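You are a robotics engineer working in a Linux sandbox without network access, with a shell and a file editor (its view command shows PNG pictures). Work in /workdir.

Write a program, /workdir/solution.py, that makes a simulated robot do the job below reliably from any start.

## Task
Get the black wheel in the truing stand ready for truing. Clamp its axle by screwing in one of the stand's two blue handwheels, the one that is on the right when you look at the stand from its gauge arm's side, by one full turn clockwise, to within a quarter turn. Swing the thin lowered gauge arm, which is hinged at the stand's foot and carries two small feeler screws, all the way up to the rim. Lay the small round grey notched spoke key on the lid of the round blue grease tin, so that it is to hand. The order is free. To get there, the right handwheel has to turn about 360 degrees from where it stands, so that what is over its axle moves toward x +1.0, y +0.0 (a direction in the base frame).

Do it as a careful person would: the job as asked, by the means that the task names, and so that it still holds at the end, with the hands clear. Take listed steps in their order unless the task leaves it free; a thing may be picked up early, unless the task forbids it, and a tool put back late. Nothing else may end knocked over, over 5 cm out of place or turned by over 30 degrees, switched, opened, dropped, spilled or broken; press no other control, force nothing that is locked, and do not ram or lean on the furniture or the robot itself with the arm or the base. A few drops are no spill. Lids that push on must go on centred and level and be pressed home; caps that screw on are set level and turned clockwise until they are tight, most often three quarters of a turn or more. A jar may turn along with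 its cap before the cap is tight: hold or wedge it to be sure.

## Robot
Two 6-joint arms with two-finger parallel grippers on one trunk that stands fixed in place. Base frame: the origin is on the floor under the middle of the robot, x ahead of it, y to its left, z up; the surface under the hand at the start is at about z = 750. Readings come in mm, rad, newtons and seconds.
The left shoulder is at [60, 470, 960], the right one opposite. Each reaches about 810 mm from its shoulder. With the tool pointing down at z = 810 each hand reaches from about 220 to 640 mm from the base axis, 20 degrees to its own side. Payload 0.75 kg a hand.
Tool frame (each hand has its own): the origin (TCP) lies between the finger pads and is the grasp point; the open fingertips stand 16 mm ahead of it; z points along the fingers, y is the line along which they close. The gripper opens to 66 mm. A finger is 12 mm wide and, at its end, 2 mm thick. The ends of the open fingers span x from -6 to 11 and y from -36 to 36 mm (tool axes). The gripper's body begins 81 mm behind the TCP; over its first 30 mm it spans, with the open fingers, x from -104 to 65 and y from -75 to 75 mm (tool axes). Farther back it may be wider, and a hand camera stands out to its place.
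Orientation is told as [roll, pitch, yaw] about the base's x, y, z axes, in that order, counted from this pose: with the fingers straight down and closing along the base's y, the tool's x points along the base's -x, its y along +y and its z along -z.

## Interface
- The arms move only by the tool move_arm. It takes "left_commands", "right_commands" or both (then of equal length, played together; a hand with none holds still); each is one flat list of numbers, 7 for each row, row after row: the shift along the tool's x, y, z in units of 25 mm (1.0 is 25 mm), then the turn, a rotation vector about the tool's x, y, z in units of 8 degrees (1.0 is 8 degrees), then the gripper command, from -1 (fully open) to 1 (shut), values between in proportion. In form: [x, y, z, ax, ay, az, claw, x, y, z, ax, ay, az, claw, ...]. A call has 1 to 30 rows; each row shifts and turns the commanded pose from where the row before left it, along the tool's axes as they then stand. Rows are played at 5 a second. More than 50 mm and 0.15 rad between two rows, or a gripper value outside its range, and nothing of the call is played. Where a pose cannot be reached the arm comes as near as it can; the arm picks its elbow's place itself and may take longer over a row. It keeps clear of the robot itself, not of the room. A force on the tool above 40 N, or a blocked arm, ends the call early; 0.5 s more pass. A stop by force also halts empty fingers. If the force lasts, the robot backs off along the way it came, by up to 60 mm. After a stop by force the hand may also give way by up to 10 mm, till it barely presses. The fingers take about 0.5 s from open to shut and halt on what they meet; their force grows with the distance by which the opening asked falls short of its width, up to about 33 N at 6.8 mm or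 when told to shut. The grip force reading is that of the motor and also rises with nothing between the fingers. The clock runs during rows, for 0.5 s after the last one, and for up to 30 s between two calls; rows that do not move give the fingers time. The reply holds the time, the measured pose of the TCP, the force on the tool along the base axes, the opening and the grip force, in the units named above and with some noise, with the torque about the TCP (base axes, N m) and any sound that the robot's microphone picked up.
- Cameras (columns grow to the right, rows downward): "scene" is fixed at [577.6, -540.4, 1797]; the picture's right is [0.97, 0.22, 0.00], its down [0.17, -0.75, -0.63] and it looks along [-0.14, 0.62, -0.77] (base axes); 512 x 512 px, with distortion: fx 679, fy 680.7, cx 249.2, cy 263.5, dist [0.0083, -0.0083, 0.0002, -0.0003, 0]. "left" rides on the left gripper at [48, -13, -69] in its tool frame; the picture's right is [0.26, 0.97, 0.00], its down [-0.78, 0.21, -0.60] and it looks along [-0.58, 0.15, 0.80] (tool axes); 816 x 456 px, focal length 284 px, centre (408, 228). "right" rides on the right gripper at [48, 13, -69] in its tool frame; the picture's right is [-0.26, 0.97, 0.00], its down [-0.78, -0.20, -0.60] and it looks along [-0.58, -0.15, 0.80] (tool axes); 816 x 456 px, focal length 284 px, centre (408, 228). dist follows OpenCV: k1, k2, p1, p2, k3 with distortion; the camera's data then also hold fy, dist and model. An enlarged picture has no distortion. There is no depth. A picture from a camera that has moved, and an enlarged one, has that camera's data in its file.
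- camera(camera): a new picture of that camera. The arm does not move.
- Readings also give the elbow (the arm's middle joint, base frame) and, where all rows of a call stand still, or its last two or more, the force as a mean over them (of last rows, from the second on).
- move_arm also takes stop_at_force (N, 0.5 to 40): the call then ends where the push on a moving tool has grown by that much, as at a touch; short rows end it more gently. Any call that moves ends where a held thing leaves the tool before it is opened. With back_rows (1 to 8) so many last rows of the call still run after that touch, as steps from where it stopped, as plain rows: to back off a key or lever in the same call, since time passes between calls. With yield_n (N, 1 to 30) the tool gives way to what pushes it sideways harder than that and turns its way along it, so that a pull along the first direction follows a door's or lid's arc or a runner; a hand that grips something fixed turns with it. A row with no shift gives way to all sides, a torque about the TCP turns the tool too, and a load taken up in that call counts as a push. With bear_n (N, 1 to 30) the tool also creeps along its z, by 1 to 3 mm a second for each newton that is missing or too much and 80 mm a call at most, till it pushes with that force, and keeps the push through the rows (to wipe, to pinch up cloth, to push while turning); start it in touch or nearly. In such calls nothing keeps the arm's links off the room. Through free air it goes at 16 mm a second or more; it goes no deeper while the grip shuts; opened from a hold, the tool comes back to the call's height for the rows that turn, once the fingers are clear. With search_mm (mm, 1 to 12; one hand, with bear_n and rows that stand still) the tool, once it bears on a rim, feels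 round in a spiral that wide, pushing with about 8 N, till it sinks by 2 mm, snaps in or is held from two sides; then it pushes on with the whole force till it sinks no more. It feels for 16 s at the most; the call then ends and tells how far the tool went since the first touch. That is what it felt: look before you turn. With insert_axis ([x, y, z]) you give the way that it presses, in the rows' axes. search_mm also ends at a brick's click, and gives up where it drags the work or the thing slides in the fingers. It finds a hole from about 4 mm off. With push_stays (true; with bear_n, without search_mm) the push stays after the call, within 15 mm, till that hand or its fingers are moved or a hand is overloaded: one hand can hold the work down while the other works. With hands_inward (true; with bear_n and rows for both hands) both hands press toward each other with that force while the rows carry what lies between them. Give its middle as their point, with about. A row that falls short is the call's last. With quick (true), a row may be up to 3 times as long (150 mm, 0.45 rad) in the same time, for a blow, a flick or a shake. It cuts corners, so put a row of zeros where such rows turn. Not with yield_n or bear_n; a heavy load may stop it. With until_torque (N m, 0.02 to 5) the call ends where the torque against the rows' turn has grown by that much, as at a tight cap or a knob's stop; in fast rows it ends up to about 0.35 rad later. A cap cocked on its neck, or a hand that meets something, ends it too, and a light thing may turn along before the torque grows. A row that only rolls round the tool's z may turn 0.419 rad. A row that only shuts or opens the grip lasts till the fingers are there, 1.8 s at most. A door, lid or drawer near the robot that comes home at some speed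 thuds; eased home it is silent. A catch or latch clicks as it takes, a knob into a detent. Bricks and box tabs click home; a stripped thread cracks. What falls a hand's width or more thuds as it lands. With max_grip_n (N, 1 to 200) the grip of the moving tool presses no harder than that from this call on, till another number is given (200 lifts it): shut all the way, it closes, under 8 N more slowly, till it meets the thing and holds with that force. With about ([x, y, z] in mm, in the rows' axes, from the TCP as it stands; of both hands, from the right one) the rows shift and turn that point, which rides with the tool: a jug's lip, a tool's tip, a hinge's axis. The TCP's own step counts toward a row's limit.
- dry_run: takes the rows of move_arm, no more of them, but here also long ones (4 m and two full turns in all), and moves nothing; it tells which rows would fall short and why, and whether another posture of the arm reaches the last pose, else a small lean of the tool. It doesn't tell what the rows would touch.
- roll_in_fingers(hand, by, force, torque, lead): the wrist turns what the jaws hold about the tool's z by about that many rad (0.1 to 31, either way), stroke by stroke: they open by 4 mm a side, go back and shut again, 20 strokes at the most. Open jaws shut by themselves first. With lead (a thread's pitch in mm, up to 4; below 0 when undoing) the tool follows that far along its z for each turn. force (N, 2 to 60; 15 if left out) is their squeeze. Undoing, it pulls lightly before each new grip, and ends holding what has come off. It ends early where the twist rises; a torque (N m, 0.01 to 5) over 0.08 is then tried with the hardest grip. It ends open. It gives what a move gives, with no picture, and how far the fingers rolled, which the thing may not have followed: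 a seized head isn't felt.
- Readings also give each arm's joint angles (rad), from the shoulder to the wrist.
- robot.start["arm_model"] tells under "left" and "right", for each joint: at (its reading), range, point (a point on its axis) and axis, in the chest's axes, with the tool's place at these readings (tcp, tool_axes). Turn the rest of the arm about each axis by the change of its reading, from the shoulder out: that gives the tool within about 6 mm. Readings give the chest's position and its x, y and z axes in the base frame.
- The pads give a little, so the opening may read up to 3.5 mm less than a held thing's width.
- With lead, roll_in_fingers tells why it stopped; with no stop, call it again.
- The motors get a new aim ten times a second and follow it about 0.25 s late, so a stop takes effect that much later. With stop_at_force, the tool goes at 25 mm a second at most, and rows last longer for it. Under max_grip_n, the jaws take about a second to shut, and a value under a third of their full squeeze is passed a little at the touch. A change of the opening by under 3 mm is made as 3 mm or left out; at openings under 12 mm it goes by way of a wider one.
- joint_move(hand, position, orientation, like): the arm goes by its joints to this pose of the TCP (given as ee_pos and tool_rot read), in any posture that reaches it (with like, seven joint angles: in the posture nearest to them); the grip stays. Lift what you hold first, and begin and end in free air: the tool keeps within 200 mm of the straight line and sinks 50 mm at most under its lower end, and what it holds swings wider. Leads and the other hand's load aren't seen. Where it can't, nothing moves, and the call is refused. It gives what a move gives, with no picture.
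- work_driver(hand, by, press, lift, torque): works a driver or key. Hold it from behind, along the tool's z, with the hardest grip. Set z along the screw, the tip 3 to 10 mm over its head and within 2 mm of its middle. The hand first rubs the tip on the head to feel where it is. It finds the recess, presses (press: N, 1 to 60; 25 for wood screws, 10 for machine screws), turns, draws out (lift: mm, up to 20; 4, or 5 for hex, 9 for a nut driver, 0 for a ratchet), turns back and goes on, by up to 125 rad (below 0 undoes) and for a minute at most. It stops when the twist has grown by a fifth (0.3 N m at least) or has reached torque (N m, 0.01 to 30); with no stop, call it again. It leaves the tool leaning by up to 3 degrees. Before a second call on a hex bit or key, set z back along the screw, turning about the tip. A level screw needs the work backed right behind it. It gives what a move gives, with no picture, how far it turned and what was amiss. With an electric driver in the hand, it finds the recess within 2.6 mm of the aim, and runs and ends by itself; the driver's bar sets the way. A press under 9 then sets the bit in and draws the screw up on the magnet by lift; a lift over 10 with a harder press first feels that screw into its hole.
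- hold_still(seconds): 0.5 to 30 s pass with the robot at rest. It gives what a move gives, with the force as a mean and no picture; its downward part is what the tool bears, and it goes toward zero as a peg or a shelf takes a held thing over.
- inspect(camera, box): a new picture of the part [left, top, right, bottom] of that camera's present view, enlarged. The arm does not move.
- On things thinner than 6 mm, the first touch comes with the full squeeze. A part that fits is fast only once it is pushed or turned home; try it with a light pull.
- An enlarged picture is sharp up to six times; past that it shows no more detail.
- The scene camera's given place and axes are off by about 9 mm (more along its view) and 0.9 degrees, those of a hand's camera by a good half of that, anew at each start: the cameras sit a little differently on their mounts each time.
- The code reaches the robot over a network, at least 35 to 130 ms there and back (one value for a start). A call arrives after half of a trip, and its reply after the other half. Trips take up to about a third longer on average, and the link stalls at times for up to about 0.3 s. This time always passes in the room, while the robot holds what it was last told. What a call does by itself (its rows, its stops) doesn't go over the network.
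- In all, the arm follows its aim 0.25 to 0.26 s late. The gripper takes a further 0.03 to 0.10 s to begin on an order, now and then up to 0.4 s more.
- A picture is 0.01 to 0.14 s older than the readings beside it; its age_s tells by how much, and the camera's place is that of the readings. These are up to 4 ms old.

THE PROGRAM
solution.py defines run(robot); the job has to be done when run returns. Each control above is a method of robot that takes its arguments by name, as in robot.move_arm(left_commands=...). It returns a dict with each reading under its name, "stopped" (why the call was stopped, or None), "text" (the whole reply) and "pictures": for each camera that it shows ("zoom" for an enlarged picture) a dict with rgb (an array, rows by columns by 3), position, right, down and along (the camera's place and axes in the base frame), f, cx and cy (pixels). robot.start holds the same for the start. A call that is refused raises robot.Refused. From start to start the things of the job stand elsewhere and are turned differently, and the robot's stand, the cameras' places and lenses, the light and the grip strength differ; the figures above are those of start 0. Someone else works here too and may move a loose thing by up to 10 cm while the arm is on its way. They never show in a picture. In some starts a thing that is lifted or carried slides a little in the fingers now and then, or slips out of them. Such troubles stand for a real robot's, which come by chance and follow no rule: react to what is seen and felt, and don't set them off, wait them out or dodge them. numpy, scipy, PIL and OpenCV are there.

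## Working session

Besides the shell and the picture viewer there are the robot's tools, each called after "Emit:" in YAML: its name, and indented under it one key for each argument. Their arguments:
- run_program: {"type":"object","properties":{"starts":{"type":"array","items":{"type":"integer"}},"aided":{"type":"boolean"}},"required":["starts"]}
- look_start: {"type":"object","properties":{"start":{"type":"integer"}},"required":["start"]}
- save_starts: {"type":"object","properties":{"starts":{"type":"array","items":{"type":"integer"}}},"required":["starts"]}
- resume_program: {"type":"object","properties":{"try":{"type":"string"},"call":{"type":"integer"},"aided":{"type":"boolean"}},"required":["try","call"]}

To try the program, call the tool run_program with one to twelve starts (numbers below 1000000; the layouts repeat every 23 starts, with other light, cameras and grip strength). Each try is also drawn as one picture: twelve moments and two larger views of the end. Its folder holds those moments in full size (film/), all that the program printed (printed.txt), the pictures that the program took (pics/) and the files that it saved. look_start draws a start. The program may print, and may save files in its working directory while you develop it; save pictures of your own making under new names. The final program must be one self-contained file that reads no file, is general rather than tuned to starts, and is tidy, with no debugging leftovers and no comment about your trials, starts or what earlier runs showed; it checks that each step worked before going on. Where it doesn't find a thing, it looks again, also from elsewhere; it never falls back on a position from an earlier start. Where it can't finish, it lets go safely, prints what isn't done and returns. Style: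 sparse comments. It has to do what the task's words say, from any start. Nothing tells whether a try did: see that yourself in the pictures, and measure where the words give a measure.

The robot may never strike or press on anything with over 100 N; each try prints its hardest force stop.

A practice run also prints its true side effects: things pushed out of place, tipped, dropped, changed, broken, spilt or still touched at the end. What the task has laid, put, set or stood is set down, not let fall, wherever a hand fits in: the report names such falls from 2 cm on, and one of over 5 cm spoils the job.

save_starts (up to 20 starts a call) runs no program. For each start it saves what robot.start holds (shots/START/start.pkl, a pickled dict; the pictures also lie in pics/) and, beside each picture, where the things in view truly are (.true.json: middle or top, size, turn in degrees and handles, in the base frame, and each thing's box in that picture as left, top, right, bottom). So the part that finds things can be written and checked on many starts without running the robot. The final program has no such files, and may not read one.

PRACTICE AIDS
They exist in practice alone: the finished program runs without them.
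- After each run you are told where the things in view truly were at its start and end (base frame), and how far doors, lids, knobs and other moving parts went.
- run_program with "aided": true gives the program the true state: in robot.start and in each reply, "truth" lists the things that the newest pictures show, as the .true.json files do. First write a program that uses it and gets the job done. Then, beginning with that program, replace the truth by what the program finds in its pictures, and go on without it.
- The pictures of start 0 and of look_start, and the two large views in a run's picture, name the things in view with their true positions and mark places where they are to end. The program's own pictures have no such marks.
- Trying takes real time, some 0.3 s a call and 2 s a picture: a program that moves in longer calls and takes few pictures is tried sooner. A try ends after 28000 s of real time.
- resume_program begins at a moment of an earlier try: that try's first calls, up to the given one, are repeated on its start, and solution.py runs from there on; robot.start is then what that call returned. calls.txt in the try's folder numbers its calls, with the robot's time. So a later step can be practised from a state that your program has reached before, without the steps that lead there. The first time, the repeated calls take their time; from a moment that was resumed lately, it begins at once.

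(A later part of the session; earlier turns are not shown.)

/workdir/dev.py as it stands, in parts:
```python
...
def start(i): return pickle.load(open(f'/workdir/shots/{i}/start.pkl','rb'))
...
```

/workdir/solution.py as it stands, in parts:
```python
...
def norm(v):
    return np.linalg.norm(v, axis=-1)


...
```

```bash
cd /workdir; cp final_v1.py solution.py; python3 - <<'E'
import re,numpy as np
L=open('runs/035_start203/dev.txt').read().split('\n')
for i,l in enumerate(L):
    m=re.search(r'F \[([^\]]*)\]',l)
    if m:
        f=np.array(m.group(1).split(),float)
        if np.linalg.norm(f)>19: print(i,l[:200])
E
echo ----; n=$(grep -n "scene key" runs/035_start203/dev.txt | head -1 | cut -d: -f1); tail -n +$n runs/035_start203/dev.txt | sed 's/lag \[[^]]*\]//' | cut -c1-190 | head -100
```

```text
25     r 23.0 [ 634.3 -160.7 1074.9] lag [ 4. 13.  3.  9. -0. -1.] F [-16. -11.   4.] w 42.1  
33     r 29.2 [ 582.3 -154.2 1076.2] lag [ -1.  55. -14.   9.   5.  -8.] F [14. 13. -5.] w 42.5  
51     r 46.7 [ 611.6 -162.6 1065.3] lag [ 6.  6. 17. 13. -7.  5.] F [-16. -11.   3.] w 42.1  
53     r 47.7 [ 634.5 -163.  1078.4] lag [ 4.  5. 18.  8. -2. -1.] F [-16. -12.   3.] w 42.1  
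61     r 55.0 [ 580.2 -152.1 1101.5] lag [-2. 49.  1. -3.  4. 10.] F [16. 15.  0.] w 42.5  
78     r 70.7 [ 612.2 -162.  1062.1] lag [-1. 10.  6.  6.  2.  5.] F [-15. -12.   4.] w 42.1  
80     r 71.6 [ 612.1 -161.4 1061.4] lag [ -6.  55. -10.   6.   9.  -2.] F [16. 13. -8.] w 42.1  
82     r 72.4 [ 609.6 -160.1 1062.9] lag [-6. 53. -8.  6. 13. -6.] F [16. 14. -8.] w 42.1  
84     r 73.4 [ 631.4 -160.7 1073.2] lag [ 3.  5. 16.  8. -1.  6.] F [-16. -11.   3.] w 42.1  
87     r 78.4 [ 633.4 -145.6 1109.5] lag [13. 18. 20.  6.  2.  3.] F [-24. -16. -15.] w 9.4  
92     r 81.8 [ 592.7 -149.1 1132.3] lag [-7. 51. -3.  9.  5. -5.] F [20. 16.  7.] w 41.3  
110     r 100.7 [ 611.6 -161.9 1064. ] lag [ 4.  6. 16. 11. -3.  4.] F [-15. -12.   4.] w 41.3  
112     r 101.8 [ 633.1 -159.6 1076.8] lag [ 5. 10.  9.  8. -1. -2.] F [-17. -12.   3.] w 41.3  
114     r 103.0 [ 634.1 -159.1 1077.2] lag [ 5. 12.  3. 10.  3. 13.] F [-18. -14.   2.] w 9.8  
115     r 106.6 [ 636.3 -142.7 1107.7] lag [12. 19. 33.  5.  5. 18.] F [-28. -19. -16.] w 9.4  
118     r 107.6 [ 636.4 -143.9 1106.8] lag [-1. 27.  6. -2. -4.  8.] F [15. 14. 12.] w 9.8  
119     r 108.8 [ 635.5 -143.6 1107.9] lag [-0. 24.  6.  3. -6. -2.] F [-14. -12.  -9.] w 41.7  
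120     r 110.0 [ 593.6 -145.7 1132.1] lag [-4. 46.  9.  1. 11.  4.] F [21. 16.  8.] w 41.7  
139     r 127.7 [ 611.1 -157.9 1059.5] lag [ 4. 58. -7.  5. -2. -4.] F [14. 14. -8.] w 41.7  
141     r 128.6 [ 610.  -160.7 1063.6] lag [ 3. 53. -5.  6.  6. -6.] F [16. 14. -8.] w 41.7  
143     r 129.6 [ 633.2 -162.1 1072. ] lag [-0.  7. 13. 10. -3.  3.] F [-16. -12.   3.] w 41.7  
148     r 135.3 [ 637.6 -141.8 1111.7] lag [10. 12. 37.  2.  6.  1.] F [-28. -20. -15.] w 9.8  
151     r 136.1 [ 637.8 -142.8 1111.1] lag [-1. 28.  2.  3. -6. -6.] F [17. 14. 12.] w 9.8  
152     r 137.3 [ 638.1 -142.3 1108.1] lag [-1. 28. 12.  1.  1.  2.] F [16. 14.  8.] w 41.7  
153     r 138.6 [ 597.4 -141.9 1131.7] lag [ -3.  57. -11.   5.   5.  -2.] F [21. 17.  7.] w 41.7  
172     r 157.4 [ 636.9 -162.5 1080. ] lag [ 3.  4. 17.  6. -6.  2.] F [-16. -12.   3.] w 41.7  
175     r 162.3 [ 641.9 -138.5 1110.1] lag [10. 15. 41. 13.  8. 10.] F [-28. -20. -16.] w 9.4  
178     r 163.6 [ 640.7 -141.2 1107.8] lag [-3. 17. 24.  6. -1. 13.] F [17. 12. 14.] w 9.8  
180     r 166.1 [ 591.8 -133.5 1123.7] lag [ 3. 46. 19. 28.  8. -8.] F [21. 17.  7.] w 41.7  
201     r 184.7 [ 633.  -158.3 1066.9] lag [ 21.   6.  40.  22. -12.  11.] F [-16. -13.   3.] w 41.7  
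206     r 188.0 [ 629.4 -155.2 1079.9] lag [-2. 56. 22. 17. -4. 16.] F [16. 10. -8.] w 10.5  
308     l 284.6 [401.   26.3 832.1] lag [ 1.  6. 18. -6.  0. 12.] F [-11.  17.   2.] w 65.9  
312     l 286.3 [418.4  28.  791.8] lag [ 3.  4. 15.  6.  6.  7.] F [-10.  16.   4.] w 51.9  
316     l 287.9 [429.4  31.9 774.2] lag [-0.  1. 24.  5. -1.  2.] F [-12.  16.   5.] w 51.9  
318     l 288.8 [431.5  30.2 776.2] lag [-3.  3. 16.  2.  4. -8.] F [-12.  19.   5.] w 51.9  
324     l 293.3 [420.2  30.9 790.4] lag [-5. 47.  3.  1. -8. -6.] F [ 12. -18.  -8.] w 33.5  
330     l 297.4 [379.8  41.9 879.9] lag [ 1. 46. -1. -0. -7. -8.] F [ 10. -18.  -4.] w 0.0  
343     l 315.4 [356.7  15.5 835.6] lag [ 2.  6. 17.  3.  1.  7.] F [-11.  17.   2.] w 65.9  
347     l 317.1 [355.4   3.8 794.5] lag [-2.  2. 21.  1.  3. -2.] F [-10.  17.   4.] w 51.9  
351     l 318.3 [357.    0.2 778.6] lag [-0.  2. 17.  1.  9. -3.] F [-10.  17.   4.] w 51.9  
357     l 323.0 [355.1   3.9 793.9] lag [ -4.  53.  -6.   6.  -1. -11.] F [ 11. -18.  -8.] w 33.9  
----
scene key [array([425. ,  35.5, 750. ]), array([572., 421., 750.])]
route 3 [190.5 176.3  77.1  78.3]
    l 281.9 [397.7  68.6 896.5]  F [-8. 16.  2.] w 65.9  
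  arrived [ 3.4  5.   5.2  2.7 -0.8 10.4] [-2.6  0.3 -4.4]
view 29 tin
  tin [397.9 215.1 750.2] -> [402.4 223.8 771.3] 0.28 [28. 21.]
view 30 key
  key [425.   35.5 750. ] -> [435.1  25.5 754.3] 0.78 [11. 78. 13.  7. 15.]
carry plan left [180. 114.] [ 1.   0.7  1.3 -0.4  1.  -1.9]
route 1 [77.5 66.6]
    l 284.6 [401.   26.3 832.1]  F [-11.  17.   2.] w 65.9  
  arrived [-0.8  2.9  1.5 -4.4 -2.5  9.8] [ 0.6  0.8 -1.7]
view 31 key
  key [435.1  25.5 754.3] -> [435.6  28.4 753.4] 0.77 [77. 77.  7. 10.]
    l 286.3 [418.4  28.  791.8]  F [-10.  16.   4.] w 51.9  
      off [-0.8 -0.4  0.1] [ 0.1  0.2 -0. ]
view 32 key
  key [435.6  28.4 753.4] -> [435.5  29.7 751.9] 0.76 [76. 76.  8.  6.  9.]
    l 287.9 [429.4  31.9 774.2]  F [-12.  16.   5.] w 51.9  
      off [ 0.2  2.2 -1.1] [ 0.1  0.1 -0.3]
    l 288.8 [431.5  30.2 776.2]  F [-12.  19.   5.] w 51.9  
      off [2.3 0.5 0.9] [ 0.2 -0.1 -0.1]
    l 290.0 [428.5  30.3 767.6]  F [ 1. -4. 10.] w 51.5  
      off [-0.7  0.6  2.3] [-0.1 -0.1  0. ]
    l 290.8 [428.4  30.5 767.8]  F [-7. 13. -0.] w 51.9  
    l 292.1 [428.5  30.  768.2]  F [-6. 10.  0.] w 33.5  
    l 293.3 [420.2  30.9 790.4]  F [ 12. -18.  -8.] w 33.5  
      off [1.1 1.2 0.2] [-0.3  0.1  0.2]
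    l 295.9 [378.6  30.1 871.7]  F [ 2. -5.  1.] w 0.0 stopped in row 6 (left hand): the held thing left the tool; the commanded pose is now the measured one ['heard: thud']
      off [-3.9  0.4 -0.7] [0.1 0.3 0.3]
TROUBLE the left arm was stopped: stopped in row 6 (left hand): the held thing left the tool; the commanded pose is now the measured one
route 3 [ 66.4  83.5 195.9 190.8]
    l 297.4 [379.8  41.9 879.9]  F [ 10. -18.  -4.] w 0.0  
    l 304.0 [ 298.4  469.8 1158. ]  F [8. 1. 2.] w 65.9  
  arrived [ 0.6 -3.5  2.8  2.2  4.2 -0.3] [-1.9 -0.6  0.1]
scene key [array([345.5,   7. , 750. ]), array([572., 421., 750.])]
route 1 [190.7  71.3]
    l 308.8 [347.8  66.5 898. ]  F [ 2. -2.  6.] w 65.9  
  arrived [ 2.6  3.  -5.  -4.9  5.9  1.6] [-1.  -0.7 -0.3]
view 33 tin
  tin [397.9 215.1 750.2] -> [387.8 217.7 741.2] 0.71 [71. 64.]
view 34 key
  key [345.5   7.  750. ] -> [364.2   7.  752.2] 0.75 [12. 75. 18. 14. 12.  8.]
carry plan left [315.  80.] [ 1.   0.7  1.3 -0.   1.   0.2]
route 3 [71.4 81.1 71.3 47.2]
    l 315.4 [356.7  15.5 835.6]  F [-11.  17.   2.] w 65.9  
  arrived [-1.2  4.3  1.8  0.8 -2.1  4.9] [-0.   1.  -2.7]
view 35 key
  key [364.2   7.  752.2] -> [358.7   0.6 753.6] 0.76 [76. 76. 13.  7.]
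    l 317.1 [355.4   3.8 794.5]  F [-10.  17.   4.] w 51.9  
      off [-1.3  1.3 -0.9] [ 0.2  0.1 -0.1]
view 36 key
  key [358.7   0.6 753.6] -> [356.7   1.3 752.8] 0.76 [76. 76.  8. 19.]
    l 318.3 [357.    0.2 778.6]  F [-10.  17.   4.] w 51.9  
      off [-0.8 -0.   0.6] [ 0.1 -0.  -0.2]
    l 319.5 [356.6   0.7 767.8]  F [ 0. -2.  9.] w 51.9  
      off [-1.2  0.5 -0.2] [0.1 0.1 0.1]
    l 320.4 [356.6   0.8 767.9]  F [-5.  7. -0.] w 51.9  
    l 321.6 [357.6   0.5 768.1]  F [  7. -13.   0.] w 33.9  
    l 323.0 [355.1   3.9 793.9]  F [ 11. -18.  -8.] w 33.9  
      off [ 0.4  0.6 -0.7] [ 0.1  0.1 -0. ]
    l 324.8 [344.8  13.7 883.6]  F [-0.  2. -9.] w 33.9  
      off [ 1.1 -0.6  0.4] [-0.  -0.2  0.4]
route 3 [52.6 85.8 64.6 68.8]
    l 329.0 [390.2 209.5 910.8]  F [ 13. -10.  -2.] w 33.9  
  arrived [-4.4  0.2 -9.8  6.6  7.9 -9.4] [ 1.5 -0.3  2.5]
view 37 tin
  tin [397.9 215.1 750.2] -> [395.9 209.8 746.3] 0.75 [75. 72.]
    l 330.7 [396.3 213.  847.1]  F [ 2. -3.  5.] w 33.5  
      off [-0.9  2.5 -2.4] [0.3 0.3 0.2]
    l 331.5 [398.9 210.3 849.2]  F [-1.  2. -8.] w 33.5  
      off [ 1.7 -0.2 -0.3] [-0.1 -0.3  0.2]
    l 332.9 [397.6 207.6 839.7]  F [ 5. -4. 15.] w 33.5  
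      off [ 0.4 -2.9  3.2] [-0.4 -0.6  0.1]
set down -1 3.21
    l 333.7 [397.5 207.6 839.9]  F [-5.  6. -2.] w 33.5  
    l 334.6 [397.3 207.4 840.2]  F [ 3. -3. -9.] w 33.5  
      off [-0.2 -0.2 -1.2] [-0.  0. -0.]
    l 335.8 [397.4 207.2 840.5]  F [ 3. -3. -8.] w 45.6  
    l 336.8 [397.3 209.  851.1]  F [-2.  1. -8.] w 45.6  
      off [ 0.1 -1.5  0.6] [-0.1 -0.1  0.2]
    l 338.3 [386.  203.5 914.8]  F [ 0.  1. -8.] w 65.5  
      off [ 0.8 -0.1  0.5] [-0.2 -0.2 -0.3]
view 38 tin
  tin [395.9 209.8 746.3] -> [395.3 204.9 752.7] 0.95 [95. 94.]
view 39 key
  key [395.3 204.9 824.7] -> [400.3 206.7 824.1] 0.81 [81. 80. 15.]
laid [395.3 204.9 752.7] [400.3 206.7 824.1]
push plan right [70.  8. 15.] [80.  8. 45.] [ 0.6  0.7  2.1 -0.7 -1.1  0.5]
route 1 [ 72.5 190.8]
    l 345.4 [ 298.6  471.6 1159. ]  F [ 1. -0. -9.] w 65.5  
  arrived [-3.6 -7.9  2.7 -1.4 -1.1 -0.5] [-1.7  1.2  1.1]
route 1 [190.4  72.2]
    r 349.2 [ 517.6 -404.9 1054.8]  F [1. 0. 7.] w 65.5  
    r 350.1 [ 519.  -387.1 1054.3]  F [1. 0. 6.] w 65.5  
    r 351.5 [ 487.3 -282.5 1021.2]  F [2. 1. 6.] w 65.5  
    r 353.2 [ 382.7 -194.6  990.7]  F [2. 1. 5.] w 65.5  
  arrived [ 5.6 -2.  -1.1  1.1 13.5 -0.4] [ 0.   0.6 -0.6]
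view 40 stand
stand fit [-0.9  0.1 -0.7] [ 3.2  1.9 -3.1] 0.72 0.91 1 gauge -1.97 0.72 1.0
```

```bash
cd /workdir; sed -n 33,100p runs/034_start203/calls.txt | awk '{printf "%s:%s:%s  ", $1,$2,substr($4,1,5)} END{print ""}'; python3 - <<'E'
import glob,re,collections
st=collections.defaultdict(lambda:[0,0,[]])
for f in sorted(glob.glob('runs/0[23]*/dev.txt')):
    n=int(f.split('/')[1][:3])
    if n<23 or n in (27,): continue
    L=open(f).read().split('\n'); cur=None; gripped=False
    for l in L:
        m=re.match(r'carry plan (\w+) \[\s*([-\d.]+)\s+([-\d.]+)\]',l)
        if m: cur=round(float(m.group(3))); gripped=False; hand=m.group(1); az=m.group(2)
        if cur and not gripped and re.search(r' w 3[2-4]\.',l): gripped=True; st[cur][0]+=1
        if cur and gripped and 'left the tool' in l and not l.startswith('TROUBLE'):
            st[cur][1]+=1; st[cur][2].append((f.split('/')[1],hand,az)); cur=None
for k in sorted(st): print(k,st[k])
E
```

```text
33:74.5:move_  34:75.5:move_  35:75.6:camer  36:77.7:move_  37:78.7:move_  38:79.9:move_  39:83.5:move_  40:84.3:move_  41:85.5:move_  42:86.8:move_  43:88.5:joint  44:93.3:move_  45:93.4:camer  46:101.5:move_  47:101.7:camer  48:103.7:move_  49:104.7:move_  50:105.9:move_  51:109.5:move_  52:110.5:move_  53:111.7:move_  54:112.9:move_  55:119.9:move_  56:120.0:camer  57:128.9:move_  58:129.9:move_  59:130.0:camer  60:132.1:move_  61:133.1:move_  62:134.3:move_  63:138.0:move_  64:138.8:move_  65:140.0:move_  66:141.2:move_  67:148.3:move_  68:148.4:camer  69:157.1:move_  70:158.6:move_  71:158.7:camer  72:160.7:move_  73:161.8:move_  74:163.0:move_  75:166.6:move_  76:167.3:move_  77:168.6:move_  78:169.8:move_  79:171.5:joint  80:177.4:move_  81:177.5:camer  82:180.3:camer  83:182.3:move_  84:183.7:joint  85:187.1:move_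  86:188.0:joint  87:191.2:move_  88:191.4:camer  89:198.8:move_  90:203.1:move_  91:204.5:joint  92:205.3:move_  93:205.4:camer  94:214.2:move_  95:214.4:camer  96:217.2:move_  97:218.4:move_  98:219.6:move_  99:222.8:move_  100:223.7:move_  
60 [2, 0, []]
70 [2, 0, []]
80 [5, 0, []]
90 [24, 0, []]
102 [9, 0, []]
114 [26, 4, [('029_start18', 'right', '75.'), ('029_start18', 'right', '75.'), ('031_start74', 'right', '75.'), ('035_start203', 'left', '180.')]]
124 [7, 0, []]
```

```bash
cd /workdir; cat > solution.py <<'E'
def run(robot):
    print(robot.start["stopped"], robot.start["right_wrist_force"], robot.start["right_ee_pos"], robot.start["right_width"])
E
```

```text
(no output)
```

Emit:
resume_program:
  try: "034_start203"
  call: 39

```text
start 203: the program ran to its end; ended at 84 s after 0 calls; force stops 0; side effects: right handwheel is still touched; picture: runs/036_start203/film.png
truly, at the start (base frame, mm): right handwheel middle [656.0, -133.0, 1092.0], turned to -360.0 degrees (shut 2160.0, open -3240.0); gauge arm middle [512.0, 26.0, 856.0], turned to 30.2 degrees (shut 0.0, open 32.0); round spoke key middle [440.0, 35.0, 753.0], turned -41.0 degrees; blue grease tin middle [393.0, 211.0, 786.0], turned 80.0 degrees
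truly, at the end (base frame, mm): right handwheel middle [655.0, -132.0, 1092.0], turned to -226.3 degrees (shut 2160.0, open -3240.0); gauge arm middle [511.0, 26.0, 855.0], turned to 30.8 degrees (shut 0.0, open 32.0); round spoke key middle [440.0, 35.0, 753.0], turned -41.0 degrees; blue grease tin middle [393.0, 211.0, 786.0], turned 80.0 degrees; right axle cup middle [655.0, -73.0, 1095.0], slid to -1.3 (shut 12.0, open -18.0); black bicycle wheel middle [656.0, 5.0, 1098.0], turned 92.0 degrees; black bicycle wheel axle middle [656.0, 5.0, 1098.0], turned to 0.7 degrees (shut 0.0, open 360.0); hub flanges middle [656.0, 5.0, 1098.0], turned to -0.3 degrees (shut 0.0, open 4.0); wheel hub middle [656.0, 5.0, 1098.0], turned to 0.4 degrees (shut 0.0, open 4.0); spoke nipple middle [539.0, -1.0, 1252.0], turned to -360.0 degrees (shut 720.0, open -900.0); spoke nipple middle [484.0, 2.0, 1187.0], turned to -270.0 degrees (shut 720.0, open -900.0); spoke nipple middle [508.0, 3.0, 1223.0], turned to -60.0 degrees (shut 720.0, open -900.0); spoke nipple middle [576.0, 1.0, 1275.0], turned to -35.0 degrees (shut 720.0, open -900.0); spoke nipple middle [618.0, -3.0, 1288.0], turned to -270.0 degrees (shut 720.0, open -900.0); spoke nipple middle [468.0, 7.0, 1146.0], turned to -20.0 degrees (shut 720.0, open -900.0); left axle cup middle [656.0, 85.0, 1102.0], slid to -0.0 (shut 3.0, open -30.0)
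truly, parts that move: right handwheel turns from 2160 (shut) to -3240 (open) degrees: -360 at the start, -360 to -226.3 on the way, -226.3 at the end; gauge arm turns from 0 (shut) to 32 (open) degrees: 30.2 at the start, 30.2 to 30.8 on the way, 30.8 at the end; right axle cup slides from 12 (shut) to -18 (open) mm: -2 at the start, -2 to -1.3 on the way, -1.3 at the end; wheel hub turns from 0 (shut) to 4 (open) degrees: -0.2 at the start, -0.2 to 0.4 on the way, 0.4 at the end; hub flanges turns from 0 (shut) to 4 (open) degrees: -0.2 at the start, -0.2 to -0.2 on the way, -0.2 at the end; spare bronze wheel axle turns from 0 (shut) to 360 (open) degrees: 0.1 at the start, 0.1 to 0.1 on the way, 0.1 at the end; black bicycle wheel axle turns from 0 (shut) to 360 (open) degrees: 0.8 at the start, 0.6 to 0.8 on the way, 0.7 at the end; hub flanges turns from 0 (shut) to 4 (open) degrees: -0.3 at the start, -0.3 to -0.3 on the way, -0.3 at the end
None [-26.1, -19.1, -18.4] [632.8, -145.1, 1105.7] 9.4
```

Emit:
resume_program:
  try: "034_start203"
  call: 75

```text
start 203: the program ran to its end; ended at 167 s after 0 calls; force stops 1, the hardest at 40 N; side effects: right handwheel is still touched; picture: runs/037_start203/film.png
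truly, at the start (base frame, mm): right handwheel middle [656.0, -133.0, 1092.0], turned to -360.0 degrees (shut 2160.0, open -3240.0); gauge arm middle [512.0, 26.0, 856.0], turned to 30.2 degrees (shut 0.0, open 32.0); round spoke key middle [440.0, 35.0, 753.0], turned -41.0 degrees; blue grease tin middle [393.0, 211.0, 786.0], turned 80.0 degrees
truly, at the end (base frame, mm): right handwheel middle [661.0, -126.0, 1095.0], turned to -14.7 degrees (shut 2160.0, open -3240.0); gauge arm middle [513.0, 27.0, 855.0], turned to 31.6 degrees (shut 0.0, open 32.0); round spoke key middle [440.0, 35.0, 753.0], turned -41.0 degrees; blue grease tin middle [393.0, 211.0, 786.0], turned 80.0 degrees; right axle cup middle [661.0, -66.0, 1097.0], slid to -0.1 (shut 12.0, open -18.0); black bicycle wheel middle [661.0, 12.0, 1099.0], turned 142.0 degrees; black bicycle wheel axle middle [661.0, 12.0, 1099.0], turned to 2.0 degrees (shut 0.0, open 360.0); hub flanges middle [661.0, 12.0, 1099.0], turned to -0.3 degrees (shut 0.0, open 4.0); wheel hub middle [661.0, 12.0, 1099.0], turned to 0.4 degrees (shut 0.0, open 4.0); spoke nipple middle [549.0, 6.0, 1258.0], turned to -360.0 degrees (shut 720.0, open -900.0); spoke nipple middle [492.0, 8.0, 1194.0], turned to -270.0 degrees (shut 720.0, open -900.0); spoke nipple middle [517.0, 10.0, 1229.0], turned to -60.0 degrees (shut 720.0, open -900.0); spoke nipple middle [587.0, 9.0, 1278.0], turned to -35.0 degrees (shut 720.0, open -900.0); spoke nipple middle [629.0, 5.0, 1290.0], turned to -270.0 degrees (shut 720.0, open -900.0); left axle cup middle [660.0, 91.0, 1102.0], slid to -0.0 (shut 3.0, open -30.0); spoke nipple middle [475.0, 12.0, 1154.0], turned to -20.0 degrees (shut 720.0, open -900.0)
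truly, parts that move: right handwheel turns from 2160 (shut) to -3240 (open) degrees: -360 at the start, -360 to -14.7 on the way, -14.7 at the end; gauge arm turns from 0 (shut) to 32 (open) degrees: 30.2 at the start, 30.2 to 31.6 on the way, 31.6 at the end; right axle cup slides from 12 (shut) to -18 (open) mm: -1.3 at the start, -1.3 to -0.1 on the way, -0.1 at the end; black bicycle wheel axle turns from 0 (shut) to 360 (open) degrees: 0.7 at the start, 0.7 to 2 on the way, 2 at the end; hub flanges turns from 0 (shut) to 4 (open) degrees: -0.3 at the start, -0.3 to -0.3 on the way, -0.3 at the end; wheel hub turns from 0 (shut) to 4 (open) degrees: 0.4 at the start, 0.4 to 0.4 on the way, 0.4 at the end; spoke nipple turns from 720 (shut) to -900 (open) degrees: -360 at the start, -360 to -360 on the way, -360 at the end; spoke nipple turns from 720 (shut) to -900 (open) degrees: -270 at the start, -270 to -270 on the way, -270 at the end
None [-29.1, -20.7, -15.3] [640.5, -138.3, 1110.5] 9.4
```

```bash
cd /workdir; cp final_v1.py solution.py; md5sum solution.py; for d in 029_start18 031_start74; do echo "== $d"; grep -B6 "left the tool" runs/$d/dev.txt | grep -v "^TROUBLE\|off" | sed 's/lag \[[^]]*\]//' | cut -c1-150; done
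```

```text
8e4b9f21e6b76890062c0ff2a805a660  solution.py
== 029_start18
    r 156.7 [ 321.8 -167.6  766.1]  F [1. 4. 9.] w 51.9  
    r 157.5 [ 321.9 -167.5  766.1]  F [ 1.  2. -0.] w 51.9  
    r 159.2 [ 322.  -167.3  766.2]  F [1. 2. 0.] w 33.7  
TRUE round spoke key [319.0, -176.0, 754.0]
    r 161.4 [ 325.5 -156.1  791.7]  F [-2. -3. -1.] w 0.0 stopped in row 4 (right hand): the held thing left the tool; the commanded pose is now the m
--
    r 198.4 [ 319.2 -170.5  766.3]  F [-3. -4. -1.] w 51.7  
    r 200.1 [ 319.4 -170.1  766.5]  F [-2. -4. -0.] w 33.7  
TRUE round spoke key [317.0, -178.0, 754.0]
    r 201.5 [ 323.4 -158.9  788.7]  F [ -2.  -3. -10.] w 33.7  
TRUE round spoke key [321.0, -166.0, 776.0]
    r 203.7 [ 330.4 -126.1  863.9]  F [-6. -9. -2.] w 0.0 stopped in row 6 (right hand): the held thing left the tool; the commanded pose is now the m
TRUE round spoke key [344.0, -144.0, 753.0]
== 031_start74
    r 268.6 [ 375.7 -241.2  770.1]  F [-0.  2. 12.] w 52.0  
    r 269.4 [ 375.6 -241.2  770. ]  F [-5. -6. -3.] w 52.0  
    r 270.5 [ 375.8 -241.2  770.4]  F [-6. -6.  0.] w 34.0  
    r 271.9 [ 379.6 -229.7  793.7]  F [-2. -3. -9.] w 34.0  
    r 274.1 [ 388.6 -194.6  876.4]  F [-6. -5. -1.] w 0.0 stopped in row 5 (right hand): the held thing left the tool; the commanded pose is now the m
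```

```bash
cd /workdir; cat > solution.py <<'E'
def run(robot):
    print(robot.start["stopped"], robot.start["right_wrist_force"], robot.start["right_ee_pos"], robot.start["right_width"])
E
```

```text
(no output)
```

Emit:
resume_program:
  try: "034_start203"
  call: 40

```text
start 203: the program ran to its end; ended at 84 s after 0 calls; force stops 1, the hardest at 40 N; side effects: right handwheel is still touched; picture: runs/038_start203/film.png
truly, at the start (base frame, mm): right handwheel middle [656.0, -133.0, 1092.0], turned to -360.0 degrees (shut 2160.0, open -3240.0); gauge arm middle [512.0, 26.0, 856.0], turned to 30.2 degrees (shut 0.0, open 32.0); round spoke key middle [440.0, 35.0, 753.0], turned -41.0 degrees; blue grease tin middle [393.0, 211.0, 786.0], turned 80.0 degrees
truly, at the end (base frame, mm): right handwheel middle [655.0, -133.0, 1092.0], turned to -225.9 degrees (shut 2160.0, open -3240.0); gauge arm middle [511.0, 26.0, 854.0], turned to 30.8 degrees (shut 0.0, open 32.0); round spoke key middle [440.0, 35.0, 753.0], turned -41.0 degrees; blue grease tin middle [393.0, 211.0, 786.0], turned 80.0 degrees; right axle cup middle [655.0, -73.0, 1095.0], slid to -1.3 (shut 12.0, open -18.0); black bicycle wheel middle [655.0, 5.0, 1098.0], turned 91.0 degrees; black bicycle wheel axle middle [655.0, 5.0, 1098.0], turned to 0.7 degrees (shut 0.0, open 360.0); hub flanges middle [655.0, 5.0, 1098.0], turned to -0.3 degrees (shut 0.0, open 4.0); wheel hub middle [655.0, 5.0, 1098.0], turned to 0.4 degrees (shut 0.0, open 4.0); spoke nipple middle [539.0, -2.0, 1252.0], turned to -360.0 degrees (shut 720.0, open -900.0); spoke nipple middle [483.0, 1.0, 1186.0], turned to -270.0 degrees (shut 720.0, open -900.0);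 spoke nipple middle [507.0, 3.0, 1223.0], turned to -60.0 degrees (shut 720.0, open -900.0); spoke nipple middle [576.0, 0.0, 1274.0], turned to -35.0 degrees (shut 720.0, open -900.0); spoke nipple middle [617.0, -4.0, 1288.0], turned to -270.0 degrees (shut 720.0, open -900.0); spoke nipple middle [468.0, 6.0, 1146.0], turned to -20.0 degrees (shut 720.0, open -900.0); left axle cup middle [656.0, 85.0, 1102.0], slid to 0.0 (shut 3.0, open -30.0)
truly, parts that move: right handwheel turns from 2160 (shut) to -3240 (open) degrees: -360 at the start, -360 to -225.9 on the way, -225.9 at the end; gauge arm turns from 0 (shut) to 32 (open) degrees: 30.2 at the start, 30.2 to 30.8 on the way, 30.8 at the end; right axle cup slides from 12 (shut) to -18 (open) mm: -1.3 at the start, -1.3 to -1.3 on the way, -1.3 at the end; black bicycle wheel axle turns from 0 (shut) to 360 (open) degrees: 0.7 at the start, 0.7 to 0.7 on the way, 0.7 at the end; hub flanges turns from 0 (shut) to 4 (open) degrees: -0.3 at the start, -0.3 to -0.3 on the way, -0.3 at the end; wheel hub turns from 0 (shut) to 4 (open) degrees: 0.4 at the start, 0.4 to 0.4 on the way, 0.4 at the end; spoke nipple turns from 720 (shut) to -900 (open) degrees: -360 at the start, -360 to -360 on the way, -360 at the end; spoke nipple turns from 720 (shut) to -900 (open) degrees: -270 at the start, -270 to -270 on the way, -270 at the end
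stopped in row 1 (right hand): the force on the tool passed its limit at 40 N (the readings are from after the stop); the commanded pose is now the measured one [-6.7, -6.5, -4.0] [633.0, -145.2, 1105.6] 9.4
```

Emit:
resume_program:
  try: "034_start203"
  call: 76

```text
start 203: the program ran to its end; ended at 167 s after 0 calls; force stops 1, the hardest at 40 N; side effects: right handwheel is still touched; picture: runs/039_start203/film.png
truly, at the start (base frame, mm): right handwheel middle [656.0, -133.0, 1092.0], turned to -360.0 degrees (shut 2160.0, open -3240.0); gauge arm middle [512.0, 26.0, 856.0], turned to 30.2 degrees (shut 0.0, open 32.0); round spoke key middle [440.0, 35.0, 753.0], turned -41.0 degrees; blue grease tin middle [393.0, 211.0, 786.0], turned 80.0 degrees
truly, at the end (base frame, mm): right handwheel middle [660.0, -127.0, 1094.0], turned to -13.7 degrees (shut 2160.0, open -3240.0); gauge arm middle [513.0, 27.0, 854.0], turned to 31.7 degrees (shut 0.0, open 32.0); round spoke key middle [440.0, 35.0, 753.0], turned -41.0 degrees; blue grease tin middle [393.0, 211.0, 786.0], turned 80.0 degrees; right axle cup middle [660.0, -68.0, 1096.0], slid to -0.1 (shut 12.0, open -18.0); black bicycle wheel middle [660.0, 10.0, 1099.0], turned 138.0 degrees; black bicycle wheel axle middle [660.0, 10.0, 1099.0], turned to 2.3 degrees (shut 0.0, open 360.0); hub flanges middle [660.0, 10.0, 1099.0], turned to -0.3 degrees (shut 0.0, open 4.0); wheel hub middle [660.0, 10.0, 1099.0], turned to 0.4 degrees (shut 0.0, open 4.0); spoke nipple middle [548.0, 4.0, 1257.0], turned to -360.0 degrees (shut 720.0, open -900.0); spoke nipple middle [491.0, 6.0, 1193.0], turned to -270.0 degrees (shut 720.0, open -900.0); spoke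 nipple middle [516.0, 8.0, 1229.0], turned to -60.0 degrees (shut 720.0, open -900.0); spoke nipple middle [586.0, 6.0, 1278.0], turned to -35.0 degrees (shut 720.0, open -900.0); spoke nipple middle [628.0, 3.0, 1290.0], turned to -270.0 degrees (shut 720.0, open -900.0); left axle cup middle [659.0, 89.0, 1102.0], slid to -0.0 (shut 3.0, open -30.0); spoke nipple middle [474.0, 10.0, 1153.0], turned to -20.0 degrees (shut 720.0, open -900.0)
truly, parts that move: right handwheel turns from 2160 (shut) to -3240 (open) degrees: -360 at the start, -360 to -13.7 on the way, -13.7 at the end; gauge arm turns from 0 (shut) to 32 (open) degrees: 30.2 at the start, 30.2 to 31.7 on the way, 31.7 at the end; right axle cup slides from 12 (shut) to -18 (open) mm: -0.1 at the start, -0.1 to -0.1 on the way, -0.1 at the end; black bicycle wheel axle turns from 0 (shut) to 360 (open) degrees: 2 at the start, 2 to 2.3 on the way, 2.3 at the end; hub flanges turns from 0 (shut) to 4 (open) degrees: -0.3 at the start, -0.3 to -0.3 on the way, -0.3 at the end; wheel hub turns from 0 (shut) to 4 (open) degrees: 0.4 at the start, 0.4 to 0.4 on the way, 0.4 at the end; spoke nipple turns from 720 (shut) to -900 (open) degrees: -360 at the start, -360 to -360 on the way, -360 at the end; spoke nipple turns from 720 (shut) to -900 (open) degrees: -270 at the start, -270 to -270 on the way, -270 at the end
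stopped in row 1 (right hand): the force on the tool passed its limit at 40 N (the readings are from after the stop); the commanded pose is now the measured one [-18.8, -16.1, -11.4] [640.2, -139.6, 1109.8] 9.8
```

```bash
cd /workdir; cp final_v1.py solution.py; md5sum solution.py
```

```text
8e4b9f21e6b76890062c0ff2a805a660  solution.py
```

```bash
cd /workdir; md5sum solution.py final_v1.py
```

```text
8e4b9f21e6b76890062c0ff2a805a660  solution.py
8e4b9f21e6b76890062c0ff2a805a660  final_v1.py
```

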